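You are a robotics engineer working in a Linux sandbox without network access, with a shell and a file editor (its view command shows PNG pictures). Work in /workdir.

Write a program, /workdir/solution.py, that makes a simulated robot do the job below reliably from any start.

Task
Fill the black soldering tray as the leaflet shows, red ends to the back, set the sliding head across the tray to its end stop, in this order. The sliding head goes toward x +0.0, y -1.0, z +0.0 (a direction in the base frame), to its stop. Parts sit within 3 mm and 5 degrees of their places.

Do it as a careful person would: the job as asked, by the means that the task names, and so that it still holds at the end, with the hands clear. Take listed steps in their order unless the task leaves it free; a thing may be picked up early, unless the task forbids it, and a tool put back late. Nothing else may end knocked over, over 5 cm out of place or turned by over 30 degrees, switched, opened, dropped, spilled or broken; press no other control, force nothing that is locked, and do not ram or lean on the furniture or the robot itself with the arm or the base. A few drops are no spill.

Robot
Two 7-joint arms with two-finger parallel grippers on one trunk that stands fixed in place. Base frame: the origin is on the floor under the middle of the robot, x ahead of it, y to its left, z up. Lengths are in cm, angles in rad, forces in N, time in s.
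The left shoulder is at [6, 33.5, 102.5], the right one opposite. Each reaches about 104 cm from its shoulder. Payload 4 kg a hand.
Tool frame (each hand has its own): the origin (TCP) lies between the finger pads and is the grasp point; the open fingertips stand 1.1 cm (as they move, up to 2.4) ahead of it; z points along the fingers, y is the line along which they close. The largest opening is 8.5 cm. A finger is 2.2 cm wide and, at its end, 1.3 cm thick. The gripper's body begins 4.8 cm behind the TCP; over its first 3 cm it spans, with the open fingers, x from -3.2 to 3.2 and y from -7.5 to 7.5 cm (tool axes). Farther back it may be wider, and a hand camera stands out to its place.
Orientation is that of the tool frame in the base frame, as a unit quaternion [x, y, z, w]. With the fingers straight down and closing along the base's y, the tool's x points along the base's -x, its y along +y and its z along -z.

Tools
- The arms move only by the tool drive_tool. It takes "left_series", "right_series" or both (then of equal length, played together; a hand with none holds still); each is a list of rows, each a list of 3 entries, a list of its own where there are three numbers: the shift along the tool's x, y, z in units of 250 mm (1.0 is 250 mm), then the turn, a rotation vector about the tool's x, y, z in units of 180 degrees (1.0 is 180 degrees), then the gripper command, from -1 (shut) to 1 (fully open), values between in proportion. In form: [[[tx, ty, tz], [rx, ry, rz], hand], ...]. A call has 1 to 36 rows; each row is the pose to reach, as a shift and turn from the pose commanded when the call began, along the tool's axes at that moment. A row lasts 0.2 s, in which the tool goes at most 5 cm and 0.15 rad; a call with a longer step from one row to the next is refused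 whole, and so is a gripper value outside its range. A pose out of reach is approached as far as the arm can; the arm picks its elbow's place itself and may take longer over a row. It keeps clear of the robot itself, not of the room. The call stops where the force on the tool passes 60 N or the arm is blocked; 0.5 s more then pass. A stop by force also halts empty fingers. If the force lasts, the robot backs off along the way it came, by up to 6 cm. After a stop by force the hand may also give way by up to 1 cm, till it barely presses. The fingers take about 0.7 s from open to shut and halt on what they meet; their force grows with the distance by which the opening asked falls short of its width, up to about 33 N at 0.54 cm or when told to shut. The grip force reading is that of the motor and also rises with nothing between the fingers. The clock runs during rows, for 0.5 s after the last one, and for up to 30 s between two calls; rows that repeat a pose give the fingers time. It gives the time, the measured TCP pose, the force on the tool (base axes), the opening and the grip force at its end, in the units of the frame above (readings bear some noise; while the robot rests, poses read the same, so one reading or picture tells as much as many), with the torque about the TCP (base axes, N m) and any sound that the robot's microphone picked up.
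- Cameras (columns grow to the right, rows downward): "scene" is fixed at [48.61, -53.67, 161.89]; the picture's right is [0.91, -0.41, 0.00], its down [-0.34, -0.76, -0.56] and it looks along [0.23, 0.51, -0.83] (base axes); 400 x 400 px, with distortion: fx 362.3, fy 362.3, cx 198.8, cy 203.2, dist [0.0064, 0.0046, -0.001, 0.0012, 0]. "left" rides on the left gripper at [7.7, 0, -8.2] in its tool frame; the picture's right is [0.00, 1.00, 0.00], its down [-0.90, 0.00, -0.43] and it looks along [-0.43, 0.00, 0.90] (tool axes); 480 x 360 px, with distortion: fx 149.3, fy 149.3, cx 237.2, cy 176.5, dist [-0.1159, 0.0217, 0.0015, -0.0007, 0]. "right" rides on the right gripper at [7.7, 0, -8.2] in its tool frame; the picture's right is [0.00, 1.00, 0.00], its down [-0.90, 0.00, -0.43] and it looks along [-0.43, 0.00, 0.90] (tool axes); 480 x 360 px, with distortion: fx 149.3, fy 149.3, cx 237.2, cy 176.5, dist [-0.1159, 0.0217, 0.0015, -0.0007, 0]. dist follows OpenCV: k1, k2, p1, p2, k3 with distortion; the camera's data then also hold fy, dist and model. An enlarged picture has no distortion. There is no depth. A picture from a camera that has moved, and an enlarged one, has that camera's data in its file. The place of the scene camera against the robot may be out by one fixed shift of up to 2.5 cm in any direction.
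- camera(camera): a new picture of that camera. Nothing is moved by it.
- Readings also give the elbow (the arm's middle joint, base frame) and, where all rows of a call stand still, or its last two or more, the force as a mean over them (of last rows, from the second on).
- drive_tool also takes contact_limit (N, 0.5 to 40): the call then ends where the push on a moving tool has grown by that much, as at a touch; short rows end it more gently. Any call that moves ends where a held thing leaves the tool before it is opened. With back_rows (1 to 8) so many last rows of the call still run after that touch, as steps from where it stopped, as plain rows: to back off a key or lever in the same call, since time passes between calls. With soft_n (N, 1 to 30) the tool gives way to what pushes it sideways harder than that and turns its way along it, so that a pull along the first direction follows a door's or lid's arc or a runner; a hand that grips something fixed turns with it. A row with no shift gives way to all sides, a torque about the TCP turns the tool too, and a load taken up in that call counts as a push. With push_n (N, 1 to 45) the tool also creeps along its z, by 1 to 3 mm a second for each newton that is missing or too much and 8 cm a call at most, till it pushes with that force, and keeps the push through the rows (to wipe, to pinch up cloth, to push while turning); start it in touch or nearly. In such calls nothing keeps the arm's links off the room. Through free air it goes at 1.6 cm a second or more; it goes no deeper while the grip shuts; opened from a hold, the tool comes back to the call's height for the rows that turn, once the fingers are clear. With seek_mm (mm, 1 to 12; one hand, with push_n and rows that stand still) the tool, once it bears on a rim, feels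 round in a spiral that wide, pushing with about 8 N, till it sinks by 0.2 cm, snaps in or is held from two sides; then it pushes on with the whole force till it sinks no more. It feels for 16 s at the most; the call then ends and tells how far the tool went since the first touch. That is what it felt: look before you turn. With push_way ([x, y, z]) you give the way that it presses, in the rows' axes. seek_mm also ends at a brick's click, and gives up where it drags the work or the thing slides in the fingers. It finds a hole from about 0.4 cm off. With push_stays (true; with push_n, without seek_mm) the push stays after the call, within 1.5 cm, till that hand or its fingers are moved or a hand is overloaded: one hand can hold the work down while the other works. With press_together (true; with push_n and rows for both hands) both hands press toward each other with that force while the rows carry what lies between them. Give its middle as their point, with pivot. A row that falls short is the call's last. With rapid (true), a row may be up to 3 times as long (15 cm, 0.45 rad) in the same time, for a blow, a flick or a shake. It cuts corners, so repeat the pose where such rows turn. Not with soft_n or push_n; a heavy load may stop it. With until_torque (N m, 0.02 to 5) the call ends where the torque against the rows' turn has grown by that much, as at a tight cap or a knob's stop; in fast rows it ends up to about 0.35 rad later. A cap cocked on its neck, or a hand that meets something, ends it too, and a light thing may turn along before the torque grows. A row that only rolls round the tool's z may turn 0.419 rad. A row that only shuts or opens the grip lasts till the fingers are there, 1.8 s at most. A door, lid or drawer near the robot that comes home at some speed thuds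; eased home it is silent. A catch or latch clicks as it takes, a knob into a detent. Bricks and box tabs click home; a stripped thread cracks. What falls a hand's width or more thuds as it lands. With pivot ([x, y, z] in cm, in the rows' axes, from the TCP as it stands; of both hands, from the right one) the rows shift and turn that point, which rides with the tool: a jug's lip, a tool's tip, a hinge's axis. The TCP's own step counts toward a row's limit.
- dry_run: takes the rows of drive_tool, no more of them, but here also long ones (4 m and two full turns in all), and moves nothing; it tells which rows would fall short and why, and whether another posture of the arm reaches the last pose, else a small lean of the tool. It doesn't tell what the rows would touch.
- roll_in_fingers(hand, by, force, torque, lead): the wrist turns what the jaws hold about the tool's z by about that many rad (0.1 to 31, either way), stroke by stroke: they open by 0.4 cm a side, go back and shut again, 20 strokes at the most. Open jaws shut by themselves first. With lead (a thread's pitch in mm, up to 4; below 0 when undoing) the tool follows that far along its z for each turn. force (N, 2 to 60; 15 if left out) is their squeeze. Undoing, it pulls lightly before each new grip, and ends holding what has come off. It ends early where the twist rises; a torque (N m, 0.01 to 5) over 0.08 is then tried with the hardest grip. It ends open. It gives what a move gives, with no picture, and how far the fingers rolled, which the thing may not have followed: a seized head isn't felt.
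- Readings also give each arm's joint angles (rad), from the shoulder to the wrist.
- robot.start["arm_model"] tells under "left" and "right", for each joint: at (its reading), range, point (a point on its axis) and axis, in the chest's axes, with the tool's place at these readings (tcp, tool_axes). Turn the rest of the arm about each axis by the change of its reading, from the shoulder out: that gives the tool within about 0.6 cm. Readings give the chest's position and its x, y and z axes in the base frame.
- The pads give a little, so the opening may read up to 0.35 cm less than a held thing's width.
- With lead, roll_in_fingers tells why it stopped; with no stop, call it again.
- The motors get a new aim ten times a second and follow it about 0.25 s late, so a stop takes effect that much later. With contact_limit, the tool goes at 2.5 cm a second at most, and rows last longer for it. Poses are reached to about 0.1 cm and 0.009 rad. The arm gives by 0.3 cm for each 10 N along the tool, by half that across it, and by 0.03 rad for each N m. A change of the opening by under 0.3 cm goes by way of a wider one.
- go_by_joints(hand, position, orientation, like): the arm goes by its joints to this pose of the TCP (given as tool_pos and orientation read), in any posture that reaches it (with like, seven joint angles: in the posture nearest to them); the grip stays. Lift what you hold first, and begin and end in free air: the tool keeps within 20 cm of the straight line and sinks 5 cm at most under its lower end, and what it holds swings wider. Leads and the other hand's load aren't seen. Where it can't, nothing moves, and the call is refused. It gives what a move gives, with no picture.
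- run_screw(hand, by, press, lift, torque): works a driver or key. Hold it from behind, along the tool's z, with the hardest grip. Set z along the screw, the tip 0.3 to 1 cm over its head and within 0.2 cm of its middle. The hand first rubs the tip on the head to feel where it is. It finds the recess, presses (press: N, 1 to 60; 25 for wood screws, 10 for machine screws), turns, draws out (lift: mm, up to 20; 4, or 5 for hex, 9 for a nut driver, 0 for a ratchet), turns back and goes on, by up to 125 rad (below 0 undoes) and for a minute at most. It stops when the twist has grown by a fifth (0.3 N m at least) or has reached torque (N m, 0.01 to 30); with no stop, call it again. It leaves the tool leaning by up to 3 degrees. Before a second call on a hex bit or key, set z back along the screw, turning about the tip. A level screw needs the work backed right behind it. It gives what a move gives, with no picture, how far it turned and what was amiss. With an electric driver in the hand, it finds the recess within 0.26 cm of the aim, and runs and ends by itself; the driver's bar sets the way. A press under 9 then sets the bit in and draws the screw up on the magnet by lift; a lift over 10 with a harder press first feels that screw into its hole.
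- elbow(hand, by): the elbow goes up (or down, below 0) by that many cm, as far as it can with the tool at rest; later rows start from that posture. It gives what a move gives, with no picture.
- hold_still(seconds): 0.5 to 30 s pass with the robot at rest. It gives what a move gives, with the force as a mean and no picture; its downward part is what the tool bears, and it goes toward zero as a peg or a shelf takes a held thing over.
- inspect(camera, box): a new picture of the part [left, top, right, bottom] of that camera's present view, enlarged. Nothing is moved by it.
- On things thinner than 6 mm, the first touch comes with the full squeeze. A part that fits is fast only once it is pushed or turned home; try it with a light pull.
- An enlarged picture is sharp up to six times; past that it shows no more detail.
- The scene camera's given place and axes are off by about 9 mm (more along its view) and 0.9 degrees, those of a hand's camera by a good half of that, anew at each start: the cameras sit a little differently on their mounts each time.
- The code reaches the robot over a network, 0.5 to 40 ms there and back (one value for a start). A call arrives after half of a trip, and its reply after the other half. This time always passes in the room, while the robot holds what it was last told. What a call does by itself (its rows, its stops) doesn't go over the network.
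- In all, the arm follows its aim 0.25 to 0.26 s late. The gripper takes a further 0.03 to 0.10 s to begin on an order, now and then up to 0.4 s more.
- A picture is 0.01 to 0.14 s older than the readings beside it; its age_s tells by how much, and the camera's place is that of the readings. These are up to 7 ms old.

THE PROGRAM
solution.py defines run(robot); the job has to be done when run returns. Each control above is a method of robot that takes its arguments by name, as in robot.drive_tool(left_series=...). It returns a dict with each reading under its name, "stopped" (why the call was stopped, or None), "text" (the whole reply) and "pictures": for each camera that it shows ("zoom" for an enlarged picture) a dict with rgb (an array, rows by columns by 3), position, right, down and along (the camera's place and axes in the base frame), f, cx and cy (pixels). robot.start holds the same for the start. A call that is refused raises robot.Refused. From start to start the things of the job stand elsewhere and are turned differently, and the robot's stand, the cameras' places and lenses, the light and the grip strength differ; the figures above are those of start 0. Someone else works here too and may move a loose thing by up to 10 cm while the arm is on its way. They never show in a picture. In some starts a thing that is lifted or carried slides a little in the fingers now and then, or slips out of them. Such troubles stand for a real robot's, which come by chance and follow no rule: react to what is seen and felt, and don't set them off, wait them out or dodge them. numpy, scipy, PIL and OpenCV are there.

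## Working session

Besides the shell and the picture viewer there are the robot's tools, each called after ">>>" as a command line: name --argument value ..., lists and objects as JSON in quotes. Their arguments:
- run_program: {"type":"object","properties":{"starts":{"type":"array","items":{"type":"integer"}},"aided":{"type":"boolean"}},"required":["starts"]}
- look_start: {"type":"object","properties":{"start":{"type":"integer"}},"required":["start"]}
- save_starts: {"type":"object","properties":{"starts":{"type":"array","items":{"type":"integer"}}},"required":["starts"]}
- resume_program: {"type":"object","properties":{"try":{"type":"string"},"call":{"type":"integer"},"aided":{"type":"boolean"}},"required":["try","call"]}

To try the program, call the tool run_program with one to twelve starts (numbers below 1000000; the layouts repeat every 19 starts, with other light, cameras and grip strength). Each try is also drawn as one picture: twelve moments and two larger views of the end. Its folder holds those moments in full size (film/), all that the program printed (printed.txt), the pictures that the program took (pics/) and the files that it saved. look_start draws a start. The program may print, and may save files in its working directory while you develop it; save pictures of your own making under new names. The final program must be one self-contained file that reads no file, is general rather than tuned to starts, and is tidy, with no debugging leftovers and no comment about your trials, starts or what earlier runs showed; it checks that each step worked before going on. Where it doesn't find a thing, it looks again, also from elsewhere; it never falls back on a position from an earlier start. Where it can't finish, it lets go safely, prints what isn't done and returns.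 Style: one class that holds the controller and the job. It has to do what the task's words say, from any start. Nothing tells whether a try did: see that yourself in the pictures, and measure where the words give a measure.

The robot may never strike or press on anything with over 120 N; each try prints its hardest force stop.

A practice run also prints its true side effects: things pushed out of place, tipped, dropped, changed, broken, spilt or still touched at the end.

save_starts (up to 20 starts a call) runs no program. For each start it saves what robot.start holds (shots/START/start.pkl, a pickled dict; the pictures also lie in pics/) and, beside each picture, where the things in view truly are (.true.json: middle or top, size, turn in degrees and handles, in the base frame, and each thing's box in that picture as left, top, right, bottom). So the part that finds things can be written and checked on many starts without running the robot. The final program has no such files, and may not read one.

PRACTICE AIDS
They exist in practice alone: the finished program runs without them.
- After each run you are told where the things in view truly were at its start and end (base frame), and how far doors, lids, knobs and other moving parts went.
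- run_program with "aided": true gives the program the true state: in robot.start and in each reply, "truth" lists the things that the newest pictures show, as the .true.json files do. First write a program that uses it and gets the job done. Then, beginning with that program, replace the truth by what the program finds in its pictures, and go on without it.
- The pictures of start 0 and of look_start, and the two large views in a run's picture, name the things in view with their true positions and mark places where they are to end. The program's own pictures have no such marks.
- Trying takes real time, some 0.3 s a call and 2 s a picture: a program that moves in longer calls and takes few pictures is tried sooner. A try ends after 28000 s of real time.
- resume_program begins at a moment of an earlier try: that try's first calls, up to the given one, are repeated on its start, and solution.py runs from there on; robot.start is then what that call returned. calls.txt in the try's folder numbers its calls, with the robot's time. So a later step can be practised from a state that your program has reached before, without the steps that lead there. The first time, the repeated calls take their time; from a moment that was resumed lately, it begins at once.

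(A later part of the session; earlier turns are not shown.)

>>> run_program --starts '[21,24,23,25,27,29,31,33]' --aided true

```text
start 21: the program ran to its end; ended at 1503 s after 774 calls; force stops 0; side effects: none; picture: runs/045_start21/film.png
truly, at the start (base frame, cm): red-ended solar panel middle [57.7, 30.0, 75.5], turned 177.0 degrees; red-ended solar panel middle [57.3, 23.3, 75.5], turned 179.0 degrees; red-ended solar panel middle [56.9, 16.6, 75.5], turned -2.0 degrees; red-ended solar panel middle [56.6, 9.9, 75.5], turned 176.0 degrees; red-ended solar panel middle [56.2, 3.2, 75.5], turned -4.0 degrees; red-ended solar panel middle [55.8, -3.5, 75.5], turned 177.0 degrees; red-ended solar panel middle [55.4, -10.2, 75.5], turned 175.0 degrees; red-ended solar panel middle [55.0, -16.8, 75.5], turned -3.0 degrees; copper link middle [66.0, 29.7, 74.7], turned 7.0 degrees; copper link middle [89.3, 23.2, 74.7], turned -11.0 degrees; copper link middle [93.0, 19.5, 74.7], turned -8.0 degrees; hold-down bar middle [71.8, -29.1, 74.6], turned 5.0 degrees; hold-down bar middle [64.3, -37.8, 74.6], turned -4.0 degrees; sliding head middle [76.1, 21.0, 85.6], slid to 0.0 (shut 0.0, open 41.0); long panel board middle [56.4, 6.6, 74.7], turned -93.0 degrees; red test lead middle [59.5, 47.8, 74.3]
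truly, at the end (base frame, cm): red-ended solar panel middle [55.1, -17.1, 75.5], turned 176.0 degrees; red-ended solar panel middle [56.0, -3.7, 75.5], turned 176.0 degrees; red-ended solar panel middle [56.9, 16.6, 75.5], turned -2.0 degrees; red-ended solar panel middle [73.7, 7.3, 76.1], turned 179.0 degrees; red-ended solar panel middle [55.5, -10.4, 75.5], turned 175.0 degrees; red-ended solar panel middle [73.7, 1.1, 76.1], turned 180.0 degrees; red-ended solar panel middle [73.6, -5.1, 76.1], turned -180.0 degrees; red-ended solar panel middle [71.9, -13.8, 76.4], turned -150.0 degrees; copper link middle [66.0, 29.7, 74.7], turned 7.0 degrees; copper link middle [73.4, 36.1, 74.7], turned 27.0 degrees; copper link middle [89.3, 23.2, 74.7], turned -11.0 degrees; copper link middle [93.0, 19.5, 74.7], turned -8.0 degrees; hold-down bar middle [71.8, -29.1, 74.6], turned 5.0 degrees; hold-down bar middle [64.3, -37.8, 74.6], turned -4.0 degrees; sliding head middle [76.1, 21.0, 85.6], slid to 0.0 (shut 0.0, open 41.0); red test lead middle [59.5, 47.8, 74.3]
truly, parts that move: sliding head slides from 0 (shut) to 410 (open) mm: 0 at the start, 0 to 0 on the way, 0 at the end
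Not done: a panel would not go into its place. Parts not in place: panel, panel, panel, panel, panel, link, link, link, link, bar, bar. The head is not at its stop.

start 24: the program ran to its end; ended at 780 s after 342 calls; force stops 0; side effects: none; picture: runs/045_start24/film.png
truly, at the start (base frame, cm): red-ended solar panel middle [55.7, 26.0, 75.5], turned 178.0 degrees; red-ended solar panel middle [55.5, 19.3, 75.5], turned -180.0 degrees; red-ended solar panel middle [55.4, 12.6, 75.5], turned -1.0 degrees; red-ended solar panel middle [55.2, 5.9, 75.5], turned 177.0 degrees; red-ended solar panel middle [55.0, -0.8, 75.5], turned -3.0 degrees; red-ended solar panel middle [54.8, -7.5, 75.5], turned 178.0 degrees; red-ended solar panel middle [54.6, -14.2, 75.5], turned 176.0 degrees; red-ended solar panel middle [54.5, -20.9, 75.5], turned -2.0 degrees; copper link middle [60.2, 34.5, 74.7], turned -30.0 degrees; copper link middle [68.8, 35.4, 74.7], turned 24.0 degrees; copper link middle [75.8, 32.4, 74.7], turned 21.0 degrees; copper link middle [85.2, 34.6, 74.7], turned -12.0 degrees; hold-down bar middle [71.3, -29.2, 74.6], turned 5.0 degrees; hold-down bar middle [73.0, -35.1, 74.6], turned 1.0 degrees; sliding head middle [76.1, 21.0, 85.6], slid to 0.0 (shut 0.0, open 41.0); long panel board middle [55.1, 2.5, 74.7], turned -92.0 degrees
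truly, at the end (base frame, cm): red-ended solar panel middle [67.4, 1.1, 76.1], turned -180.0 degrees; red-ended solar panel middle [73.7, 1.1, 76.1], turned 180.0 degrees; red-ended solar panel middle [67.4, 7.3, 76.1], turned 180.0 degrees; red-ended solar panel middle [73.7, 7.2, 76.1], turned 180.0 degrees; red-ended solar panel middle [67.3, -5.1, 76.1], turned -180.0 degrees; red-ended solar panel middle [73.6, -5.1, 76.1], turned -180.0 degrees; red-ended solar panel middle [73.7, -11.3, 76.1], turned -180.0 degrees; red-ended solar panel middle [67.4, -11.2, 76.1], turned -180.0 degrees; copper link middle [70.5, 7.3, 77.0], turned -91.0 degrees; copper link middle [70.5, -11.4, 77.0], turned -90.0 degrees; copper link middle [70.5, -5.1, 77.0], turned -91.0 degrees; copper link middle [70.6, 1.1, 77.0], turned -90.0 degrees; hold-down bar middle [73.6, -2.1, 76.9], turned 90.0 degrees; hold-down bar middle [67.3, -2.0, 76.9], turned 90.0 degrees; sliding head middle [76.1, -20.0, 85.6], slid to 41.0 (shut 0.0, open 41.0); red test lead middle [59.5, 47.8, 74.3]
truly, parts that move: sliding head slides from 0 (shut) to 410 (open) mm: 0 at the start, 0 to 410 on the way, 410 at the end
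Done: the tray is filled and the head stands at its stop.

start 23: the program ran to its end; ended at 888 s after 388 calls; force stops 0; side effects: none; picture: runs/045_start23/film.png
truly, at the start (base frame, cm): red-ended solar panel middle [54.5, 27.0, 75.5], turned -178.0 degrees; red-ended solar panel middle [54.7, 20.3, 75.5], turned -176.0 degrees; red-ended solar panel middle [54.9, 13.6, 75.5], turned 3.0 degrees; red-ended solar panel middle [55.1, 6.9, 75.5], turned -179.0 degrees; red-ended solar panel middle [55.3, 0.2, 75.5], turned 1.0 degrees; red-ended solar panel middle [55.5, -6.5, 75.5], turned -178.0 degrees; red-ended solar panel middle [55.7, -13.2, 75.5], turned 180.0 degrees; red-ended solar panel middle [56.0, -19.9, 75.5], turned 2.0 degrees; copper link middle [66.4, 29.6, 74.7], turned 8.0 degrees; copper link middle [61.3, 33.0, 74.7], turned 11.0 degrees; copper link middle [85.9, 31.7, 74.7], turned -33.0 degrees; copper link middle [90.4, 29.6, 74.7], turned 17.0 degrees; hold-down bar middle [68.9, -28.8, 74.6], turned 6.0 degrees; hold-down bar middle [72.7, -39.9, 74.6], turned -6.0 degrees; sliding head middle [76.1, 21.0, 85.6], slid to 0.0 (shut 0.0, open 41.0); red test lead middle [59.5, 47.8, 74.3]
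truly, at the end (base frame, cm): red-ended solar panel middle [67.3, 1.1, 76.1], turned 180.0 degrees; red-ended solar panel middle [67.3, -5.1, 76.1], turned -180.0 degrees; red-ended solar panel middle [67.4, 7.3, 76.1], turned 180.0 degrees; red-ended solar panel middle [73.7, 7.2, 76.1], turned -180.0 degrees; red-ended solar panel middle [67.4, -11.3, 76.1], turned 180.0 degrees; red-ended solar panel middle [73.7, -5.1, 76.1], turned 180.0 degrees; red-ended solar panel middle [73.7, 1.1, 76.1], turned 180.0 degrees; red-ended solar panel middle [73.6, -11.3, 76.1], turned 180.0 degrees; copper link middle [70.5, 7.3, 77.0], turned 90.0 degrees; copper link middle [70.4, -5.1, 77.0], turned 90.0 degrees; copper link middle [70.5, 1.1, 77.0], turned -90.0 degrees; copper link middle [70.6, -11.3, 77.0], turned -90.0 degrees; hold-down bar middle [73.7, -2.0, 76.9], turned -90.0 degrees; hold-down bar middle [67.4, -2.0, 76.9], turned -90.0 degrees; sliding head middle [76.1, -20.0, 85.6], slid to 41.0 (shut 0.0, open 41.0); red test lead middle [59.5, 47.8, 74.3]
truly, parts that move: sliding head slides from 0 (shut) to 410 (open) mm: 0 at the start, 0 to 410 on the way, 410 at the end
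Done: the tray is filled and the head stands at its stop.

start 25: the program ran to its end; ended at 779 s after 333 calls; force stops 0; side effects: none; picture: runs/045_start25/film.png
truly, at the start (base frame, cm): red-ended solar panel middle [55.1, 23.9, 75.5], turned 179.0 degrees; red-ended solar panel middle [55.0, 17.2, 75.5], turned -179.0 degrees; red-ended solar panel middle [54.9, 10.5, 75.5], turned 0.0 degrees; red-ended solar panel middle [54.8, 3.8, 75.5], turned 178.0 degrees; red-ended solar panel middle [54.7, -2.9, 75.5], turned -2.0 degrees; red-ended solar panel middle [54.6, -9.6, 75.5], turned 179.0 degrees; red-ended solar panel middle [54.5, -16.3, 75.5], turned 177.0 degrees; red-ended solar panel middle [54.5, -23.0, 75.5], turned -1.0 degrees; copper link middle [61.0, 28.5, 74.7], turned 9.0 degrees; copper link middle [67.6, 34.0, 74.7], turned 6.0 degrees; hold-down bar middle [73.8, -29.8, 74.6], turned 1.0 degrees; hold-down bar middle [67.7, -39.2, 74.6], turned -3.0 degrees; sliding head middle [76.1, 21.0, 85.6], slid to 0.0 (shut 0.0, open 41.0); long panel board middle [54.8, 0.4, 74.7], turned -91.0 degrees
truly, at the end (base frame, cm): red-ended solar panel middle [67.3, -11.3, 76.1], turned -180.0 degrees; red-ended solar panel middle [73.7, 1.1, 76.1], turned 180.0 degrees; red-ended solar panel middle [67.4, -5.2, 76.1], turned -180.0 degrees; red-ended solar panel middle [73.7, 7.2, 76.1], turned -180.0 degrees; red-ended solar panel middle [67.4, 7.2, 76.1], turned 180.0 degrees; red-ended solar panel middle [67.3, 1.1, 76.1], turned 180.0 degrees; red-ended solar panel middle [73.7, -5.1, 76.1], turned -180.0 degrees; red-ended solar panel middle [73.7, -11.3, 76.1], turned -180.0 degrees; copper link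 middle [70.5, 7.4, 77.0], turned 89.0 degrees; copper link middle [70.5, 1.0, 77.0], turned -90.0 degrees; copper link middle [70.6, -5.1, 77.0], turned -90.0 degrees; copper link middle [70.5, -11.4, 77.0], turned -90.0 degrees; hold-down bar middle [73.7, -2.1, 76.9], turned 90.0 degrees; hold-down bar middle [67.3, -2.1, 76.9], turned -90.0 degrees; sliding head middle [76.1, -20.0, 85.6], slid to 41.0 (shut 0.0, open 41.0); red test lead middle [59.5, 47.8, 74.3]
truly, parts that move: sliding head slides from 0 (shut) to 410 (open) mm: 0 at the start, 0 to 410 on the way, 410 at the end
Done: the tray is filled and the head stands at its stop.

start 27: the program ran to its end; ended at 836 s after 356 calls; force stops 0; side effects: none; picture: runs/045_start27/film.png
truly, at the start (base frame, cm): red-ended solar panel middle [57.6, 26.8, 75.5], turned 177.0 degrees; red-ended solar panel middle [57.3, 20.1, 75.5], turned 179.0 degrees; red-ended solar panel middle [57.0, 13.4, 75.5], turned -2.0 degrees; red-ended solar panel middle [56.7, 6.7, 75.5], turned 176.0 degrees; red-ended solar panel middle [56.4, 0.0, 75.5], turned -4.0 degrees; red-ended solar panel middle [56.1, -6.6, 75.5], turned 177.0 degrees; red-ended solar panel middle [55.7, -13.3, 75.5], turned 175.0 degrees; red-ended solar panel middle [55.4, -20.0, 75.5], turned -3.0 degrees; copper link middle [63.8, 31.8, 74.7], turned 25.0 degrees; copper link middle [77.1, 35.8, 74.7], turned 5.0 degrees; copper link middle [72.2, 33.6, 74.7], turned -2.0 degrees; copper link middle [73.9, 29.5, 74.7], turned -1.0 degrees; hold-down bar middle [65.2, -29.1, 74.6], turned 7.0 degrees; hold-down bar middle [74.2, -39.7, 74.6], turned 3.0 degrees; sliding head middle [76.1, 21.0, 85.6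], slid to 0.0 (shut 0.0, open 41.0); red test lead middle [59.5, 47.8, 74.3]
truly, at the end (base frame, cm): red-ended solar panel middle [67.4, 1.1, 76.1], turned -180.0 degrees; red-ended solar panel middle [73.6, 1.1, 76.1], turned -180.0 degrees; red-ended solar panel middle [67.4, 7.3, 76.1], turned 180.0 degrees; red-ended solar panel middle [73.6, 7.3, 76.1], turned -180.0 degrees; red-ended solar panel middle [67.3, -5.1, 76.1], turned -180.0 degrees; red-ended solar panel middle [73.7, -5.1, 76.1], turned -180.0 degrees; red-ended solar panel middle [73.6, -11.3, 76.1], turned -179.0 degrees; red-ended solar panel middle [67.3, -11.2, 76.1], turned -180.0 degrees; copper link middle [70.5, 7.3, 77.0], turned 90.0 degrees; copper link middle [70.5, -5.1, 77.0], turned -90.0 degrees; copper link middle [70.5, 1.1, 77.0], turned -90.0 degrees; copper link middle [70.5, -11.3, 77.0], turned 89.0 degrees; hold-down bar middle [73.6, -2.0, 76.9], turned 90.0 degrees; hold-down bar middle [67.3, -2.0, 76.9], turned 90.0 degrees; sliding head middle [76.1, -20.0, 85.6], slid to 41.0 (shut 0.0, open 41.0); red test lead middle [59.5, 47.8, 74.3]
truly, parts that move: sliding head slides from 0 (shut) to 410 (open) mm: 0 at the start, 0 to 410 on the way, 410 at the end
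Done: the tray is filled and the head stands at its stop.

start 29: the program ran to its end; ended at 1359 s after 717 calls; force stops 0; side effects: none; picture: runs/045_start29/film.png
truly, at the start (base frame, cm): red-ended solar panel middle [57.7, 33.8, 75.5], turned 179.0 degrees; red-ended solar panel middle [57.6, 27.1, 75.5], turned -179.0 degrees; red-ended solar panel middle [57.5, 20.4, 75.5], turned 0.0 degrees; red-ended solar panel middle [57.4, 13.7, 75.5], turned 178.0 degrees; red-ended solar panel middle [57.3, 7.0, 75.5], turned -2.0 degrees; red-ended solar panel middle [57.3, 0.3, 75.5], turned 179.0 degrees; red-ended solar panel middle [57.2, -6.4, 75.5], turned 177.0 degrees; red-ended solar panel middle [57.1, -13.1, 75.5], turned -1.0 degrees; copper link middle [63.7, 33.4, 74.7], turned -12.0 degrees; copper link middle [64.3, 28.6, 74.7], turned 13.0 degrees; copper link middle [86.4, 28.9, 74.7], turned 23.0 degrees; copper link middle [77.9, 32.9, 74.7], turned 31.0 degrees; hold-down bar middle [73.8, -29.1, 74.6], turned 8.0 degrees; hold-down bar middle [74.8, -36.9, 74.6], turned 9.0 degrees; sliding head middle [76.1, 21.0, 85.6], slid to 0.0 (shut 0.0, open 41.0); long panel board middle [57.4, 10.4, 74.7], turned -91.0 degrees
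truly, at the end (base frame, cm): red-ended solar panel middle [75.6, 32.0, 75.1], turned 179.0 degrees; red-ended solar panel middle [57.4, 0.3, 75.5], turned 179.0 degrees; red-ended solar panel middle [57.9, 20.5, 75.5], turned -180.0 degrees; red-ended solar panel middle [71.8, 9.8, 76.4], turned 151.0 degrees; red-ended solar panel middle [69.6, 32.0, 74.1], turned 180.0 degrees; red-ended solar panel middle [57.6, 13.6, 75.5], turned 178.0 degrees; red-ended solar panel middle [57.4, 6.9, 75.5], turned 177.0 degrees; red-ended solar panel middle [57.1, -13.1, 75.5], turned -1.0 degrees; copper link middle [63.7, 33.4, 74.7], turned -12.0 degrees; copper link middle [64.3, 28.6, 74.7], turned 13.0 degrees; copper link middle [86.4, 28.9, 74.7], turned 23.0 degrees; hold-down bar middle [73.8, -29.1, 74.6], turned 8.0 degrees; hold-down bar middle [74.8, -36.9, 74.6], turned 9.0 degrees; sliding head middle [76.1, 21.0, 85.6], slid to 0.0 (shut 0.0, open 41.0); red test lead middle [59.5, 47.8, 74.3]; new brush middle [62.5, -48.0, 76.3], turned -90.0 degrees
truly, parts that move: sliding head slides from 0 (shut) to 410 (open) mm: 0 at the start, 0 to 0 on the way, 0 at the end
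Not done: a panel would not go into its place. Parts not in place: panel, panel, panel, panel, panel, panel, panel, panel, link, link, link, link, bar, bar. The head is not at its stop.

start 31: the program ran to its end; ended at 2105 s after 1122 calls; force stops 0; side effects: none; picture: runs/045_start31/film.png
truly, at the start (base frame, cm): red-ended solar panel middle [53.7, 26.2, 75.5], turned -177.0 degrees; red-ended solar panel middle [54.0, 19.5, 75.5], turned -175.0 degrees; red-ended solar panel middle [54.3, 12.8, 75.5], turned 4.0 degrees; red-ended solar panel middle [54.6, 6.1, 75.5], turned -178.0 degrees; red-ended solar panel middle [54.9, -0.6, 75.5], turned 2.0 degrees; red-ended solar panel middle [55.2, -7.3, 75.5], turned -177.0 degrees; red-ended solar panel middle [55.5, -14.0, 75.5], turned -179.0 degrees; red-ended solar panel middle [55.8, -20.6, 75.5], turned 3.0 degrees; copper link middle [63.0, 34.5, 74.7], turned -13.0 degrees; copper link middle [70.2, 33.9, 74.7], turned -29.0 degrees; copper link middle [85.2, 32.1, 74.7], turned 27.0 degrees; copper link middle [89.2, 24.4, 74.7], turned 36.0 degrees; hold-down bar middle [65.2, -28.0, 74.6], turned 2.0 degrees; hold-down bar middle [72.9, -38.7, 74.6], turned 18.0 degrees; sliding head middle [76.1, 21.0, 85.6], slid to 0.0 (shut 0.0, open 41.0); long panel board middle [54.8, 2.8, 74.7], turned -87.0 degrees
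truly, at the end (base frame, cm): red-ended solar panel middle [56.1, -0.3, 76.4], turned 180.0 degrees; red-ended solar panel middle [68.5, 3.7, 76.4], turned -180.0 degrees; red-ended solar panel middle [54.9, -0.6, 75.8], turned -179.0 degrees; red-ended solar panel middle [73.7, 7.3, 76.1], turned 179.0 degrees; red-ended solar panel middle [54.8, -0.5, 75.5], turned -179.0 degrees; red-ended solar panel middle [55.4, -0.3, 76.7], turned 180.0 degrees; red-ended solar panel middle [74.6, 1.1, 76.5], turned 179.0 degrees; red-ended solar panel middle [55.0, -0.3, 76.1], turned 179.0 degrees; copper link middle [63.0, 34.5, 74.7], turned -13.0 degrees; copper link middle [70.2, 33.9, 74.7], turned -29.0 degrees; copper link middle [85.2, 32.1, 74.7], turned 27.0 degrees; copper link middle [89.2, 24.4, 74.7], turned 36.0 degrees; hold-down bar middle [65.2, -28.0, 74.6], turned 2.0 degrees; hold-down bar middle [72.9, -38.7, 74.6], turned 18.0 degrees; sliding head middle [76.1, 21.0, 85.6], slid to 0.0 (shut 0.0, open 41.0); red test lead middle [59.5, 47.8, 74.3]
truly, parts that move: sliding head slides from 0 (shut) to 410 (open) mm: 0 at the start, 0 to 0 on the way, 0 at the end
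Not done: a panel would not go into its place. Parts not in place: panel, panel, panel, panel, panel, panel, panel, link, link, link, link, bar, bar. The head is not at its stop.

start 33: the program ran to its end; ended at 766 s after 321 calls; force stops 0; side effects: none; picture: runs/045_start33/film.png
truly, at the start (base frame, cm): red-ended solar panel middle [55.0, 33.5, 75.5], turned -178.0 degrees; red-ended solar panel middle [55.3, 26.8, 75.5], turned -176.0 degrees; red-ended solar panel middle [55.6, 20.1, 75.5], turned 3.0 degrees; red-ended solar panel middle [55.8, 13.4, 75.5], turned -179.0 degrees; red-ended solar panel middle [56.1, 6.7, 75.5], turned 1.0 degrees; red-ended solar panel middle [56.4, 0.0, 75.5], turned -178.0 degrees; red-ended solar panel middle [56.7, -6.7, 75.5], turned -180.0 degrees; red-ended solar panel middle [57.0, -13.4, 75.5], turned 2.0 degrees; copper link middle [65.3, 35.7, 74.7], turned -20.0 degrees; copper link middle [72.2, 35.7, 74.7], turned 42.0 degrees; copper link middle [76.5, 35.2, 74.7], turned 37.0 degrees; copper link middle [86.6, 29.5, 74.7], turned 14.0 degrees; hold-down bar middle [68.4, -28.8, 74.6], turned -7.0 degrees; hold-down bar middle [76.6, -38.9, 74.6], turned 21.0 degrees; sliding head middle [76.1, 21.0, 85.6], slid to 0.0 (shut 0.0, open 41.0); long panel board middle [56.0, 10.1, 74.7], turned -88.0 degrees
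truly, at the end (base frame, cm): red-ended solar panel middle [67.3, 1.1, 76.1], turned 180.0 degrees; red-ended solar panel middle [67.4, -5.1, 76.1], turned 180.0 degrees; red-ended solar panel middle [67.4, 7.3, 76.1], turned 180.0 degrees; red-ended solar panel middle [73.7, 7.3, 76.1], turned 180.0 degrees; red-ended solar panel middle [67.3, -11.3, 76.1], turned -180.0 degrees; red-ended solar panel middle [73.7, 1.1, 76.1], turned 180.0 degrees; red-ended solar panel middle [73.7, -5.1, 76.1], turned 180.0 degrees; red-ended solar panel middle [73.6, -11.3, 76.1], turned -180.0 degrees; copper link middle [70.6, 7.3, 77.0], turned -90.0 degrees; copper link middle [70.5, -5.2, 77.0], turned -90.0 degrees; copper link middle [70.5, 1.0, 77.0], turned -90.0 degrees; copper link middle [70.5, -11.3, 77.0], turned -90.0 degrees; hold-down bar middle [73.7, -2.1, 76.9], turned -90.0 degrees; hold-down bar middle [67.3, -2.1, 76.9], turned 90.0 degrees; sliding head middle [76.1, -20.0, 85.6], slid to 41.0 (shut 0.0, open 41.0); red test lead middle [59.5, 47.8, 74.3]
truly, parts that move: sliding head slides from 0 (shut) to 410 (open) mm: 0 at the start, 0 to 410 on the way, 410 at the end
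Done: the tray is filled and the head stands at its stop.
```

```bash
cd /workdir; for s in 21 29 31; do echo == $s; sed -n '/CHAOS/,$p' runs/045_start$s/log.txt | grep -E '^# (FILL|PLAN|CHAOS|MISHAP|INSERT|ASIDE|identify|SEATED|resight)|look .* notice' | sed -E 's/([0-9]\.[0-9][0-9])[0-9]+/\1/g; s/  */ /g; s/\[ /[/g; s/ att .*//' | cut -c1-110 | awk '/identify panel (0\.[89]|1)/ && /75\.[2-6]/{p=""; next} /look/{p=$3; next} {print p,$0; p=""}' | head -40; done; grep -c "CHAOS drop panel" runs/04[45]_*/log.txt | cut -d: -f2 | tr '\n' ' '
```

```text
== 21
 # CHAOS drop panel 29 36
 # MISHAP a part slipped out of the fingers
36 # identify panel 0.0 [84.45 -23.61 76.25 0. 0. -1.55]
41 # identify panel 0.0 [84.41 -23.74 76.25 0. 0. 1.58]
45 # identify panel 0.0 [81.80 -17.89 76.25 0. 0. -1.55]
48 # identify panel 0.63 [83.01 24.04 74.15 0.56 0.47 -1.51]
51 # identify panel 0.0 [83.85 25.10 76.25 0. 0. -1.56]
53 # identify panel 0.66 [81.86 23.33 75.47 -0.05 -0.03 -1.58]
 # PLAN right panel [56.06 3.30 75.54] cost 4.22 room 0.9
 # INSERT panel wobble 0.0 left 1.98
 # INSERT panel wobble 0.1 left 1.76
 # INSERT panel wobble 0.15 left 1.95
 # INSERT panel wobble 0.1 left 1.89
 # ASIDE [55.34 -10.22 76.25] tilt 0.42
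 # PLAN right panel [55.11 -10.52 75.61] cost 2.16 room 0.9
 # INSERT panel wobble 0.0 left 1.94
 # INSERT panel wobble 0.1 left 1.87
 # INSERT panel wobble 0.15 left 1.87
 # INSERT panel wobble 0.1 left 1.80
 # ASIDE [55.34 -10.22 76.23] tilt 0.42
 # PLAN right panel [55.34 -10.12 75.62] cost 3.00 room 0.9
 # INSERT panel wobble 0.0 left 2.00
 # INSERT panel wobble 0.1 left 1.74
 # INSERT panel wobble 0.15 left 1.79
 # INSERT panel wobble 0.1 left 1.85
 # ASIDE [55.34 -10.22 76.23] tilt 0.42
 # PLAN right panel [55.17 -10.21 75.39] cost 3.55 room 0.9
 # INSERT panel wobble 0.0 left 1.66
 # INSERT panel wobble 0.1 left 1.79
 # INSERT panel wobble 0.15 left 1.67
 # INSERT panel wobble 0.1 left 1.80
 # ASIDE [55.33 -10.21 76.26] tilt 0.24
 # PLAN right panel [55.32 -10.22 75.56] cost 3.54 room 0.9
 # INSERT panel wobble 0.0 left 1.72
 # INSERT panel wobble 0.1 left 1.71
 # INSERT panel wobble 0.15 left 1.81
 # INSERT panel wobble 0.1 left 1.76
 # ASIDE [55.33 -10.21 76.21] tilt 0.24
 # PLAN left panel [57.12 23.40 75.54 ] cost 4.89 room 0.9
 # INSERT panel wobble 0.0 left 1.72
== 29
 # CHAOS drop panel 5 7
 # MISHAP a part slipped out of the fingers
26 # identify panel 0.57 [73.34 8.44 74.32 -0.14 0.20 0.32]
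29 # identify panel 0.0 [84.13 -23.18 76.40 -0. -0. -1.57]
30 # identify panel 0.41 [72.94 7.72 77.79 -0.19 0.49 0.50]
32 # identify panel 0.38 [79.66 -2.20 73.48 0.32 -0.26 3.02 ]
33 # identify panel 0.33 [94.77 9.99 74.51 -0.1 0.24 0.66]
34 # identify panel 0.73 [82.07 23.07 73.96 0.00 0.00 -1.56]
 # PLAN left panel [57.14 0.28 75.44] cost 1.83 room 0.9
 # INSERT panel wobble 0.0 left 2.31
 # INSERT panel wobble 0.1 left 2.11
 # INSERT panel wobble 0.15 left 1.62
 # INSERT panel wobble 0.1 left 1.71
 # ASIDE [57.40 13.67 76.39] tilt 0.68
 # PLAN left panel [57.33 13.65 75.44] cost 1.95 room 0.9
 # INSERT panel wobble 0.0 left 1.57
 # INSERT panel wobble 0.1 left 1.8
 # INSERT panel wobble 0.15 left 1.73
 # INSERT panel wobble 0.1 left 1.68
 # ASIDE [57.40 13.67 76.20] tilt 0.68
 # PLAN left panel [57.58 27.20 75.67] cost 2.14 room 0.9
 # INSERT panel wobble 0.0 left 1.73
 # INSERT panel wobble 0.1 left 1.56
 # INSERT panel wobble 0.15 left 1.49
 # INSERT panel wobble 0.1 left 1.56
 # ASIDE [57.24 0.29 76.20] tilt 0.59
 # PLAN left panel [57.70 33.86 75.49] cost 2.36 room 0.9
 # INSERT panel wobble 0.0 left 1.69
 # INSERT panel wobble 0.1 left 1.45
 # INSERT panel wobble 0.15 left 1.66
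 # INSERT panel wobble 0.1 left 1.53
 # ASIDE [75.57 31.94 74.97] tilt 0.0
63 # identify panel 0.0 [83.86 25.63 76.40 0. 0. -1.56]
 # PLAN left panel [57.03 -6.43 75.43] cost 2.43 room 0.9
 # INSERT panel wobble 0.0 left 1.48
 # INSERT panel wobble 0.1 left 1.61
 # INSERT panel wobble 0.15 left 1.52
 # INSERT panel wobble 0.1 left 1.39
 # ASIDE [57.07 -6.45 76.22] tilt 0.44
 # PLAN left panel [57.49 13.71 75.46] cost 2.95 room 0.9
== 31
 # CHAOS drop panel 7 8
 # MISHAP a part slipped out of the fingers
25 # identify panel 0.86 [73.55 7.39 75.99 0.00 -0.01 -0.00]
 # SEATED panel 0.94 0.08 [0.03 0.02 0.00 0.00 0.00 -0.01]
 # FILL 1 panel call 54 t 108.7
 # PLAN left panel [53.94 19.59 75.52] cost 2.22 room 0.9
 # CHAOS drop panel 6 10
 # MISHAP a part slipped out of the fingers
30 # identify panel 0.0 [84.47 -23.17 76.25 0. 0. -1.56]
34 # identify panel 0.46 [83.00 23.94 74.89 0.45 0.44 -1.55]
37 # identify panel 0.0 [85.16 23.44 73.85 -0. -0. -1.57]
38 # identify panel 0.22 [60.16 45.83 76.17 0.17 0.22 -1.29]
40 # identify panel 0.0 [84.28 -18.47 76.25 0. 0. -1.56]
43 # identify panel 0.42 [81.18 22.17 72.62 -0.44 -0.37 -1.52]
45 # identify panel 0.0 [81.13 -17.82 76.25 0. 0. -1.47]
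 # PLAN right panel [55.17 -7.13 75.42] cost 2.25 room 0.9
 # INSERT panel wobble 0.0 left 1.81
 # INSERT panel wobble 0.1 left 1.22
 # ASIDE [54.63 6.12 76.65 ] tilt 1.14
54 # identify panel 0.23 [55.28 -19.59 73.93 -0.02 -0.01 -2.95]
60 # identify panel 0.0 [82.98 24.70 75.05 0. 0. -1.05]
61 # identify panel 0.05 [60.47 45.43 76.89 0.50 -0.36 -1.02 ]
63 # identify panel 0.0 [106.85 0.26 73.85 -0. -0. -2.24]
64 # identify panel 0.0 [105.02 -1.67 73.85 -0. -0. -2.22]
65 # identify panel 0.28 [82.98 24.49 77.32 0.53 -0.01 -1.38]
68 # identify panel 0.51 [59.22 28.70 78.28 0.37 -0.44 -2.90]
70 # identify panel 0.0 [84.42 -19.02 76.25 -0. -0. -1.61]
72 # identify panel 0.78 [59.25 49.40 72.56 0.05 -0.54 0.04]
 # PLAN right panel [55.49 -13.82 75.37] cost 2.36 room 0.9
 # INSERT panel wobble 0.0 left 1.57
 # INSERT panel wobble 0.1 left 1.08
 # ASIDE [55.07 -7.22 76.67] tilt 0.49
 # PLAN left panel [53.64 26.27 75.56] cost 2.91 room 0.9
 # INSERT panel wobble 0.0 left 1.71
 # INSERT panel wobble 0.1 left 0.92
 # ASIDE [55.07 -7.22 76.77] tilt 0.49
 # PLAN left panel [54.72 6.10 75.46] cost 2.92 room 0.9
 # INSERT panel wobble 0.0 left 1.72
 # INSERT panel wobble 0.1 left 1.14
 # ASIDE [54.75 6.03 76.73 ] tilt 0.30
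2 1 1 2 2 1 1 0 1 2 1 3 2 1 2 1 
```

```bash
cd /workdir; ls; ls dev dev/src; wc -l dev/src/*.py; cat dev/build.sh; cat dev/lib.py; cat dev/t_chaos.py
```

```text
__pycache__
dev
pics
runs
shots
solution.py
start0
dev:
base.py
build.sh
core.py
edge.py
final_candidate_043.py
fing.py
fit_tray.py
he.py
lg.sh
lg2.sh
lg3.sh
lg4.sh
lib.py
mont.py
mounts1.pkl
src
src_042_backup
t_bars.py
t_chaos.py
t_full.py
t_head.py
t_ins.py
t_prec.py
t_probe.py
t_scale.py
t_survey.py
t_x.py
tail.py
tally.py
util.py

dev/src:
a_geometry.py
b_models.py
c_vision.py
d_robot.py
e_job.py
z_run.py
   98 dev/src/a_geometry.py
  356 dev/src/b_models.py
  226 dev/src/c_vision.py
  280 dev/src/d_robot.py
  562 dev/src/e_job.py
    4 dev/src/z_run.py
 1526 total
#!/bin/bash
# build.sh [test file]: with a test file, appends the logging tail; without, strips the notes
cd /workdir
if [ -n "$1" ]; then cat dev/src/[a-y]_*.py dev/tail.py dev/$1 > solution.py; else cat dev/src/*.py | grep -vE '^\s*self\.note\(' > solution.py; fi
python3 -m py_compile solution.py && wc -l solution.py
import glob,pickle,sys,os,time
exec(''.join(open(_f).read() for _f in sorted(glob.glob('/workdir/dev/src/[a-y]_*.py'))))
np.set_printoptions(suppress=True,precision=3,linewidth=170)
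def load(f): return pickle.load(open(f,'rb'))
def show(f,im): cv2.imwrite(f,np.ascontiguousarray(im[:,:,::-1]) if im.ndim==3 else im)
def mkview(pic,tool,mount,opening,hand=None):
    T=tool@mount
    return Record(rgb=pic['rgb'],hsv=cv2.cvtColor(cv2.GaussianBlur(pic['rgb'],(0,0),.7),cv2.COLOR_RGB2HSV),image=np.log(cv2.GaussianBlur(pic['rgb'].astype(np.float32),(0,0),.7)+20),focus=pic['f'],centre=np.array([pic['cx'],pic['cy']]),world=inv(T),eye=T[:3,3],tool=tool,screens=[(tool,gripper_boxes(opening))],opening=opening,hand=hand)
def oldview(f,mount=None):
    d=load(f); h=d['hand']; r=d['read']
    tool=frame(r[h+'_tool_pos'],Rotation.from_quat(r[h+'_orientation']).as_rotvec())
    return mkview(d['pic'],tool,MOUNT if mount is None else mount,r[h+'_gripper_width'],h)
def overlay(v,P,s=2,col=(255,0,255),im=None,r=20):
    if im is None: im=cv2.resize(v.rgb,None,fx=s,fy=s,interpolation=cv2.INTER_CUBIC)
    for u,w in (pixels(v,P)+.5)*s-.5:
        if abs(u)<5000 and abs(w)<5000: cv2.circle(im,(int(u*16),int(w*16)),r,col,-1,16,4)
    return im
def draw(v,model,T,s=2,col=(255,0,255),im=None,screens=()):
    e,n=shown_edges(v,model,T,screens); return overlay(v,carry(T,e[:,:3]),s,col,im)
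def wire(v,T,boxes,s=2,col=(255,0,255),im=None):
    if im is None: im=cv2.resize(v.rgb,None,fx=s,fy=s,interpolation=cv2.INTER_CUBIC)
    for b in boxes:
        C=np.array(list(product(b[0:2],b[2:4],b[4:6]))); uv=(pixels(v,carry(T,C))+.5)*s-.5
        for i in range(8):
            for k in (1,2,4):
                if not i&k and abs(uv[[i,i|k]]).max()<5000: cv2.line(im,tuple((uv[i]*16).astype(int)),tuple((uv[i|k]*16).astype(int)),col,1,16,4)
    return im
def tile(ims,cols):
    h=max(i.shape[0] for i in ims); w=max(i.shape[1] for i in ims)
    out=np.zeros((h*((len(ims)+cols-1)//cols),w*cols,3),np.uint8)
    for k,i in enumerate(ims): out[k//cols*h:k//cols*h+i.shape[0],k%cols*w:k%cols*w+i.shape[1]]=i
    return out
def yaw(T): return np.degrees(np.arctan2(T[1,0],T[0,0]))
def ortho(v,T,x0,x1,y0,y1,res=0.02,step=1):
    X,Y=np.meshgrid(np.arange(x1,x0,-res),np.arange(y1,y0,-res),indexing='ij')
    uv=pixels(v,carry(T,np.stack([X,Y,0*X],-1))).astype(np.float32)
    im=cv2.remap(v.rgb,uv[...,0],uv[...,1],cv2.INTER_CUBIC)
    xs=np.arange(np.floor(x1/step)*step,x0,-step); ys=np.arange(np.floor(y1/step)*step,y0,-step)
    for x in xs:
        r=int(round((x1-x)/res)); cv2.putText(im,f'{x:g}',(2,r+4),0,0.35,(255,0,255))
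        for y in ys: cv2.circle(im,(int(round((y1-y)/res)),r),1,(255,0,255),-1)
    for y in ys: cv2.putText(im,f'{y:g}',(int(round((y1-y)/res))-6,12),0,0.35,(255,0,255))
    return im
def newview(f,mount=None):
    d=load(f); v=mkview(d['pic'],d['tool'],d['mount'] if mount is None else mount,d['opening'],d['hand']); v.d=d; return v
def status(v,model,P,s,screens=()):
    im=cv2.resize(v.rgb,None,fx=s,fy=s,interpolation=cv2.INTER_CUBIC)
    e,n=shown_edges(v,model,P,screens); overlay(v,carry(P,e[:,:3]),s,(255,0,255),im)
    f=find_edges(v,model,P,.06,screens)
    miss=((pixels(v,carry(P,f.points))-f.spots)*f.normals).sum(1)/f.slack
    for (u,w),m in zip((f.spots+.5)*s-.5,miss): cv2.circle(im,(int(u*16),int(w*16)),20,(0,255,0) if abs(m)<1 else (0,255,255),-1,16,4)
    return im
class Chaos(Dev):
    P=dict(panel=.3,link=0,bar=.8)
    def fill(s,slot):
        if not hasattr(s,'rng'): s.rng=np.random.default_rng(int(abs(s.robot.start['left_tool_pos'][0]*1000+s.robot.start['left_tool_pos'][1]*77777))); s.seen=set()
        s.armed=id(slot) not in s.seen and s.rng.random()<s.P[slot.model.name]; s.seen.add(id(slot))
        return super().fill(slot)
    def command(s,control,**k):
        key=f'{s.hand}_series'
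        if getattr(s,'armed',0) and s.held and control=='drive_tool' and len(k[key])>3 and (len(k)==1 and s.rng.random()<.85 or k.get('contact_limit')==4):
            rows=k[key]; n=len(rows); i=int(s.rng.integers(1,n)); g=2*(s.held.width+1.2)/8.5-1
            rows=rows[:i]+[[*rows[min(i+m,n-1)][:2],g] for m in range(2)]; rows=rows[:36]
            s.armed=False; log('# CHAOS drop',s.held.model.name,i,n)
            super().command(control,**{key:rows})
            super().command(control,**{key:[[[0,0,0],[0,0,0],g]]*2})
            return super().command(control,**{key:[[[0,0,0],[0,0,0],-1]]})
        return super().command(control,**k)
def run(robot):
    j=Chaos(Spy(robot))
    j.run()
```

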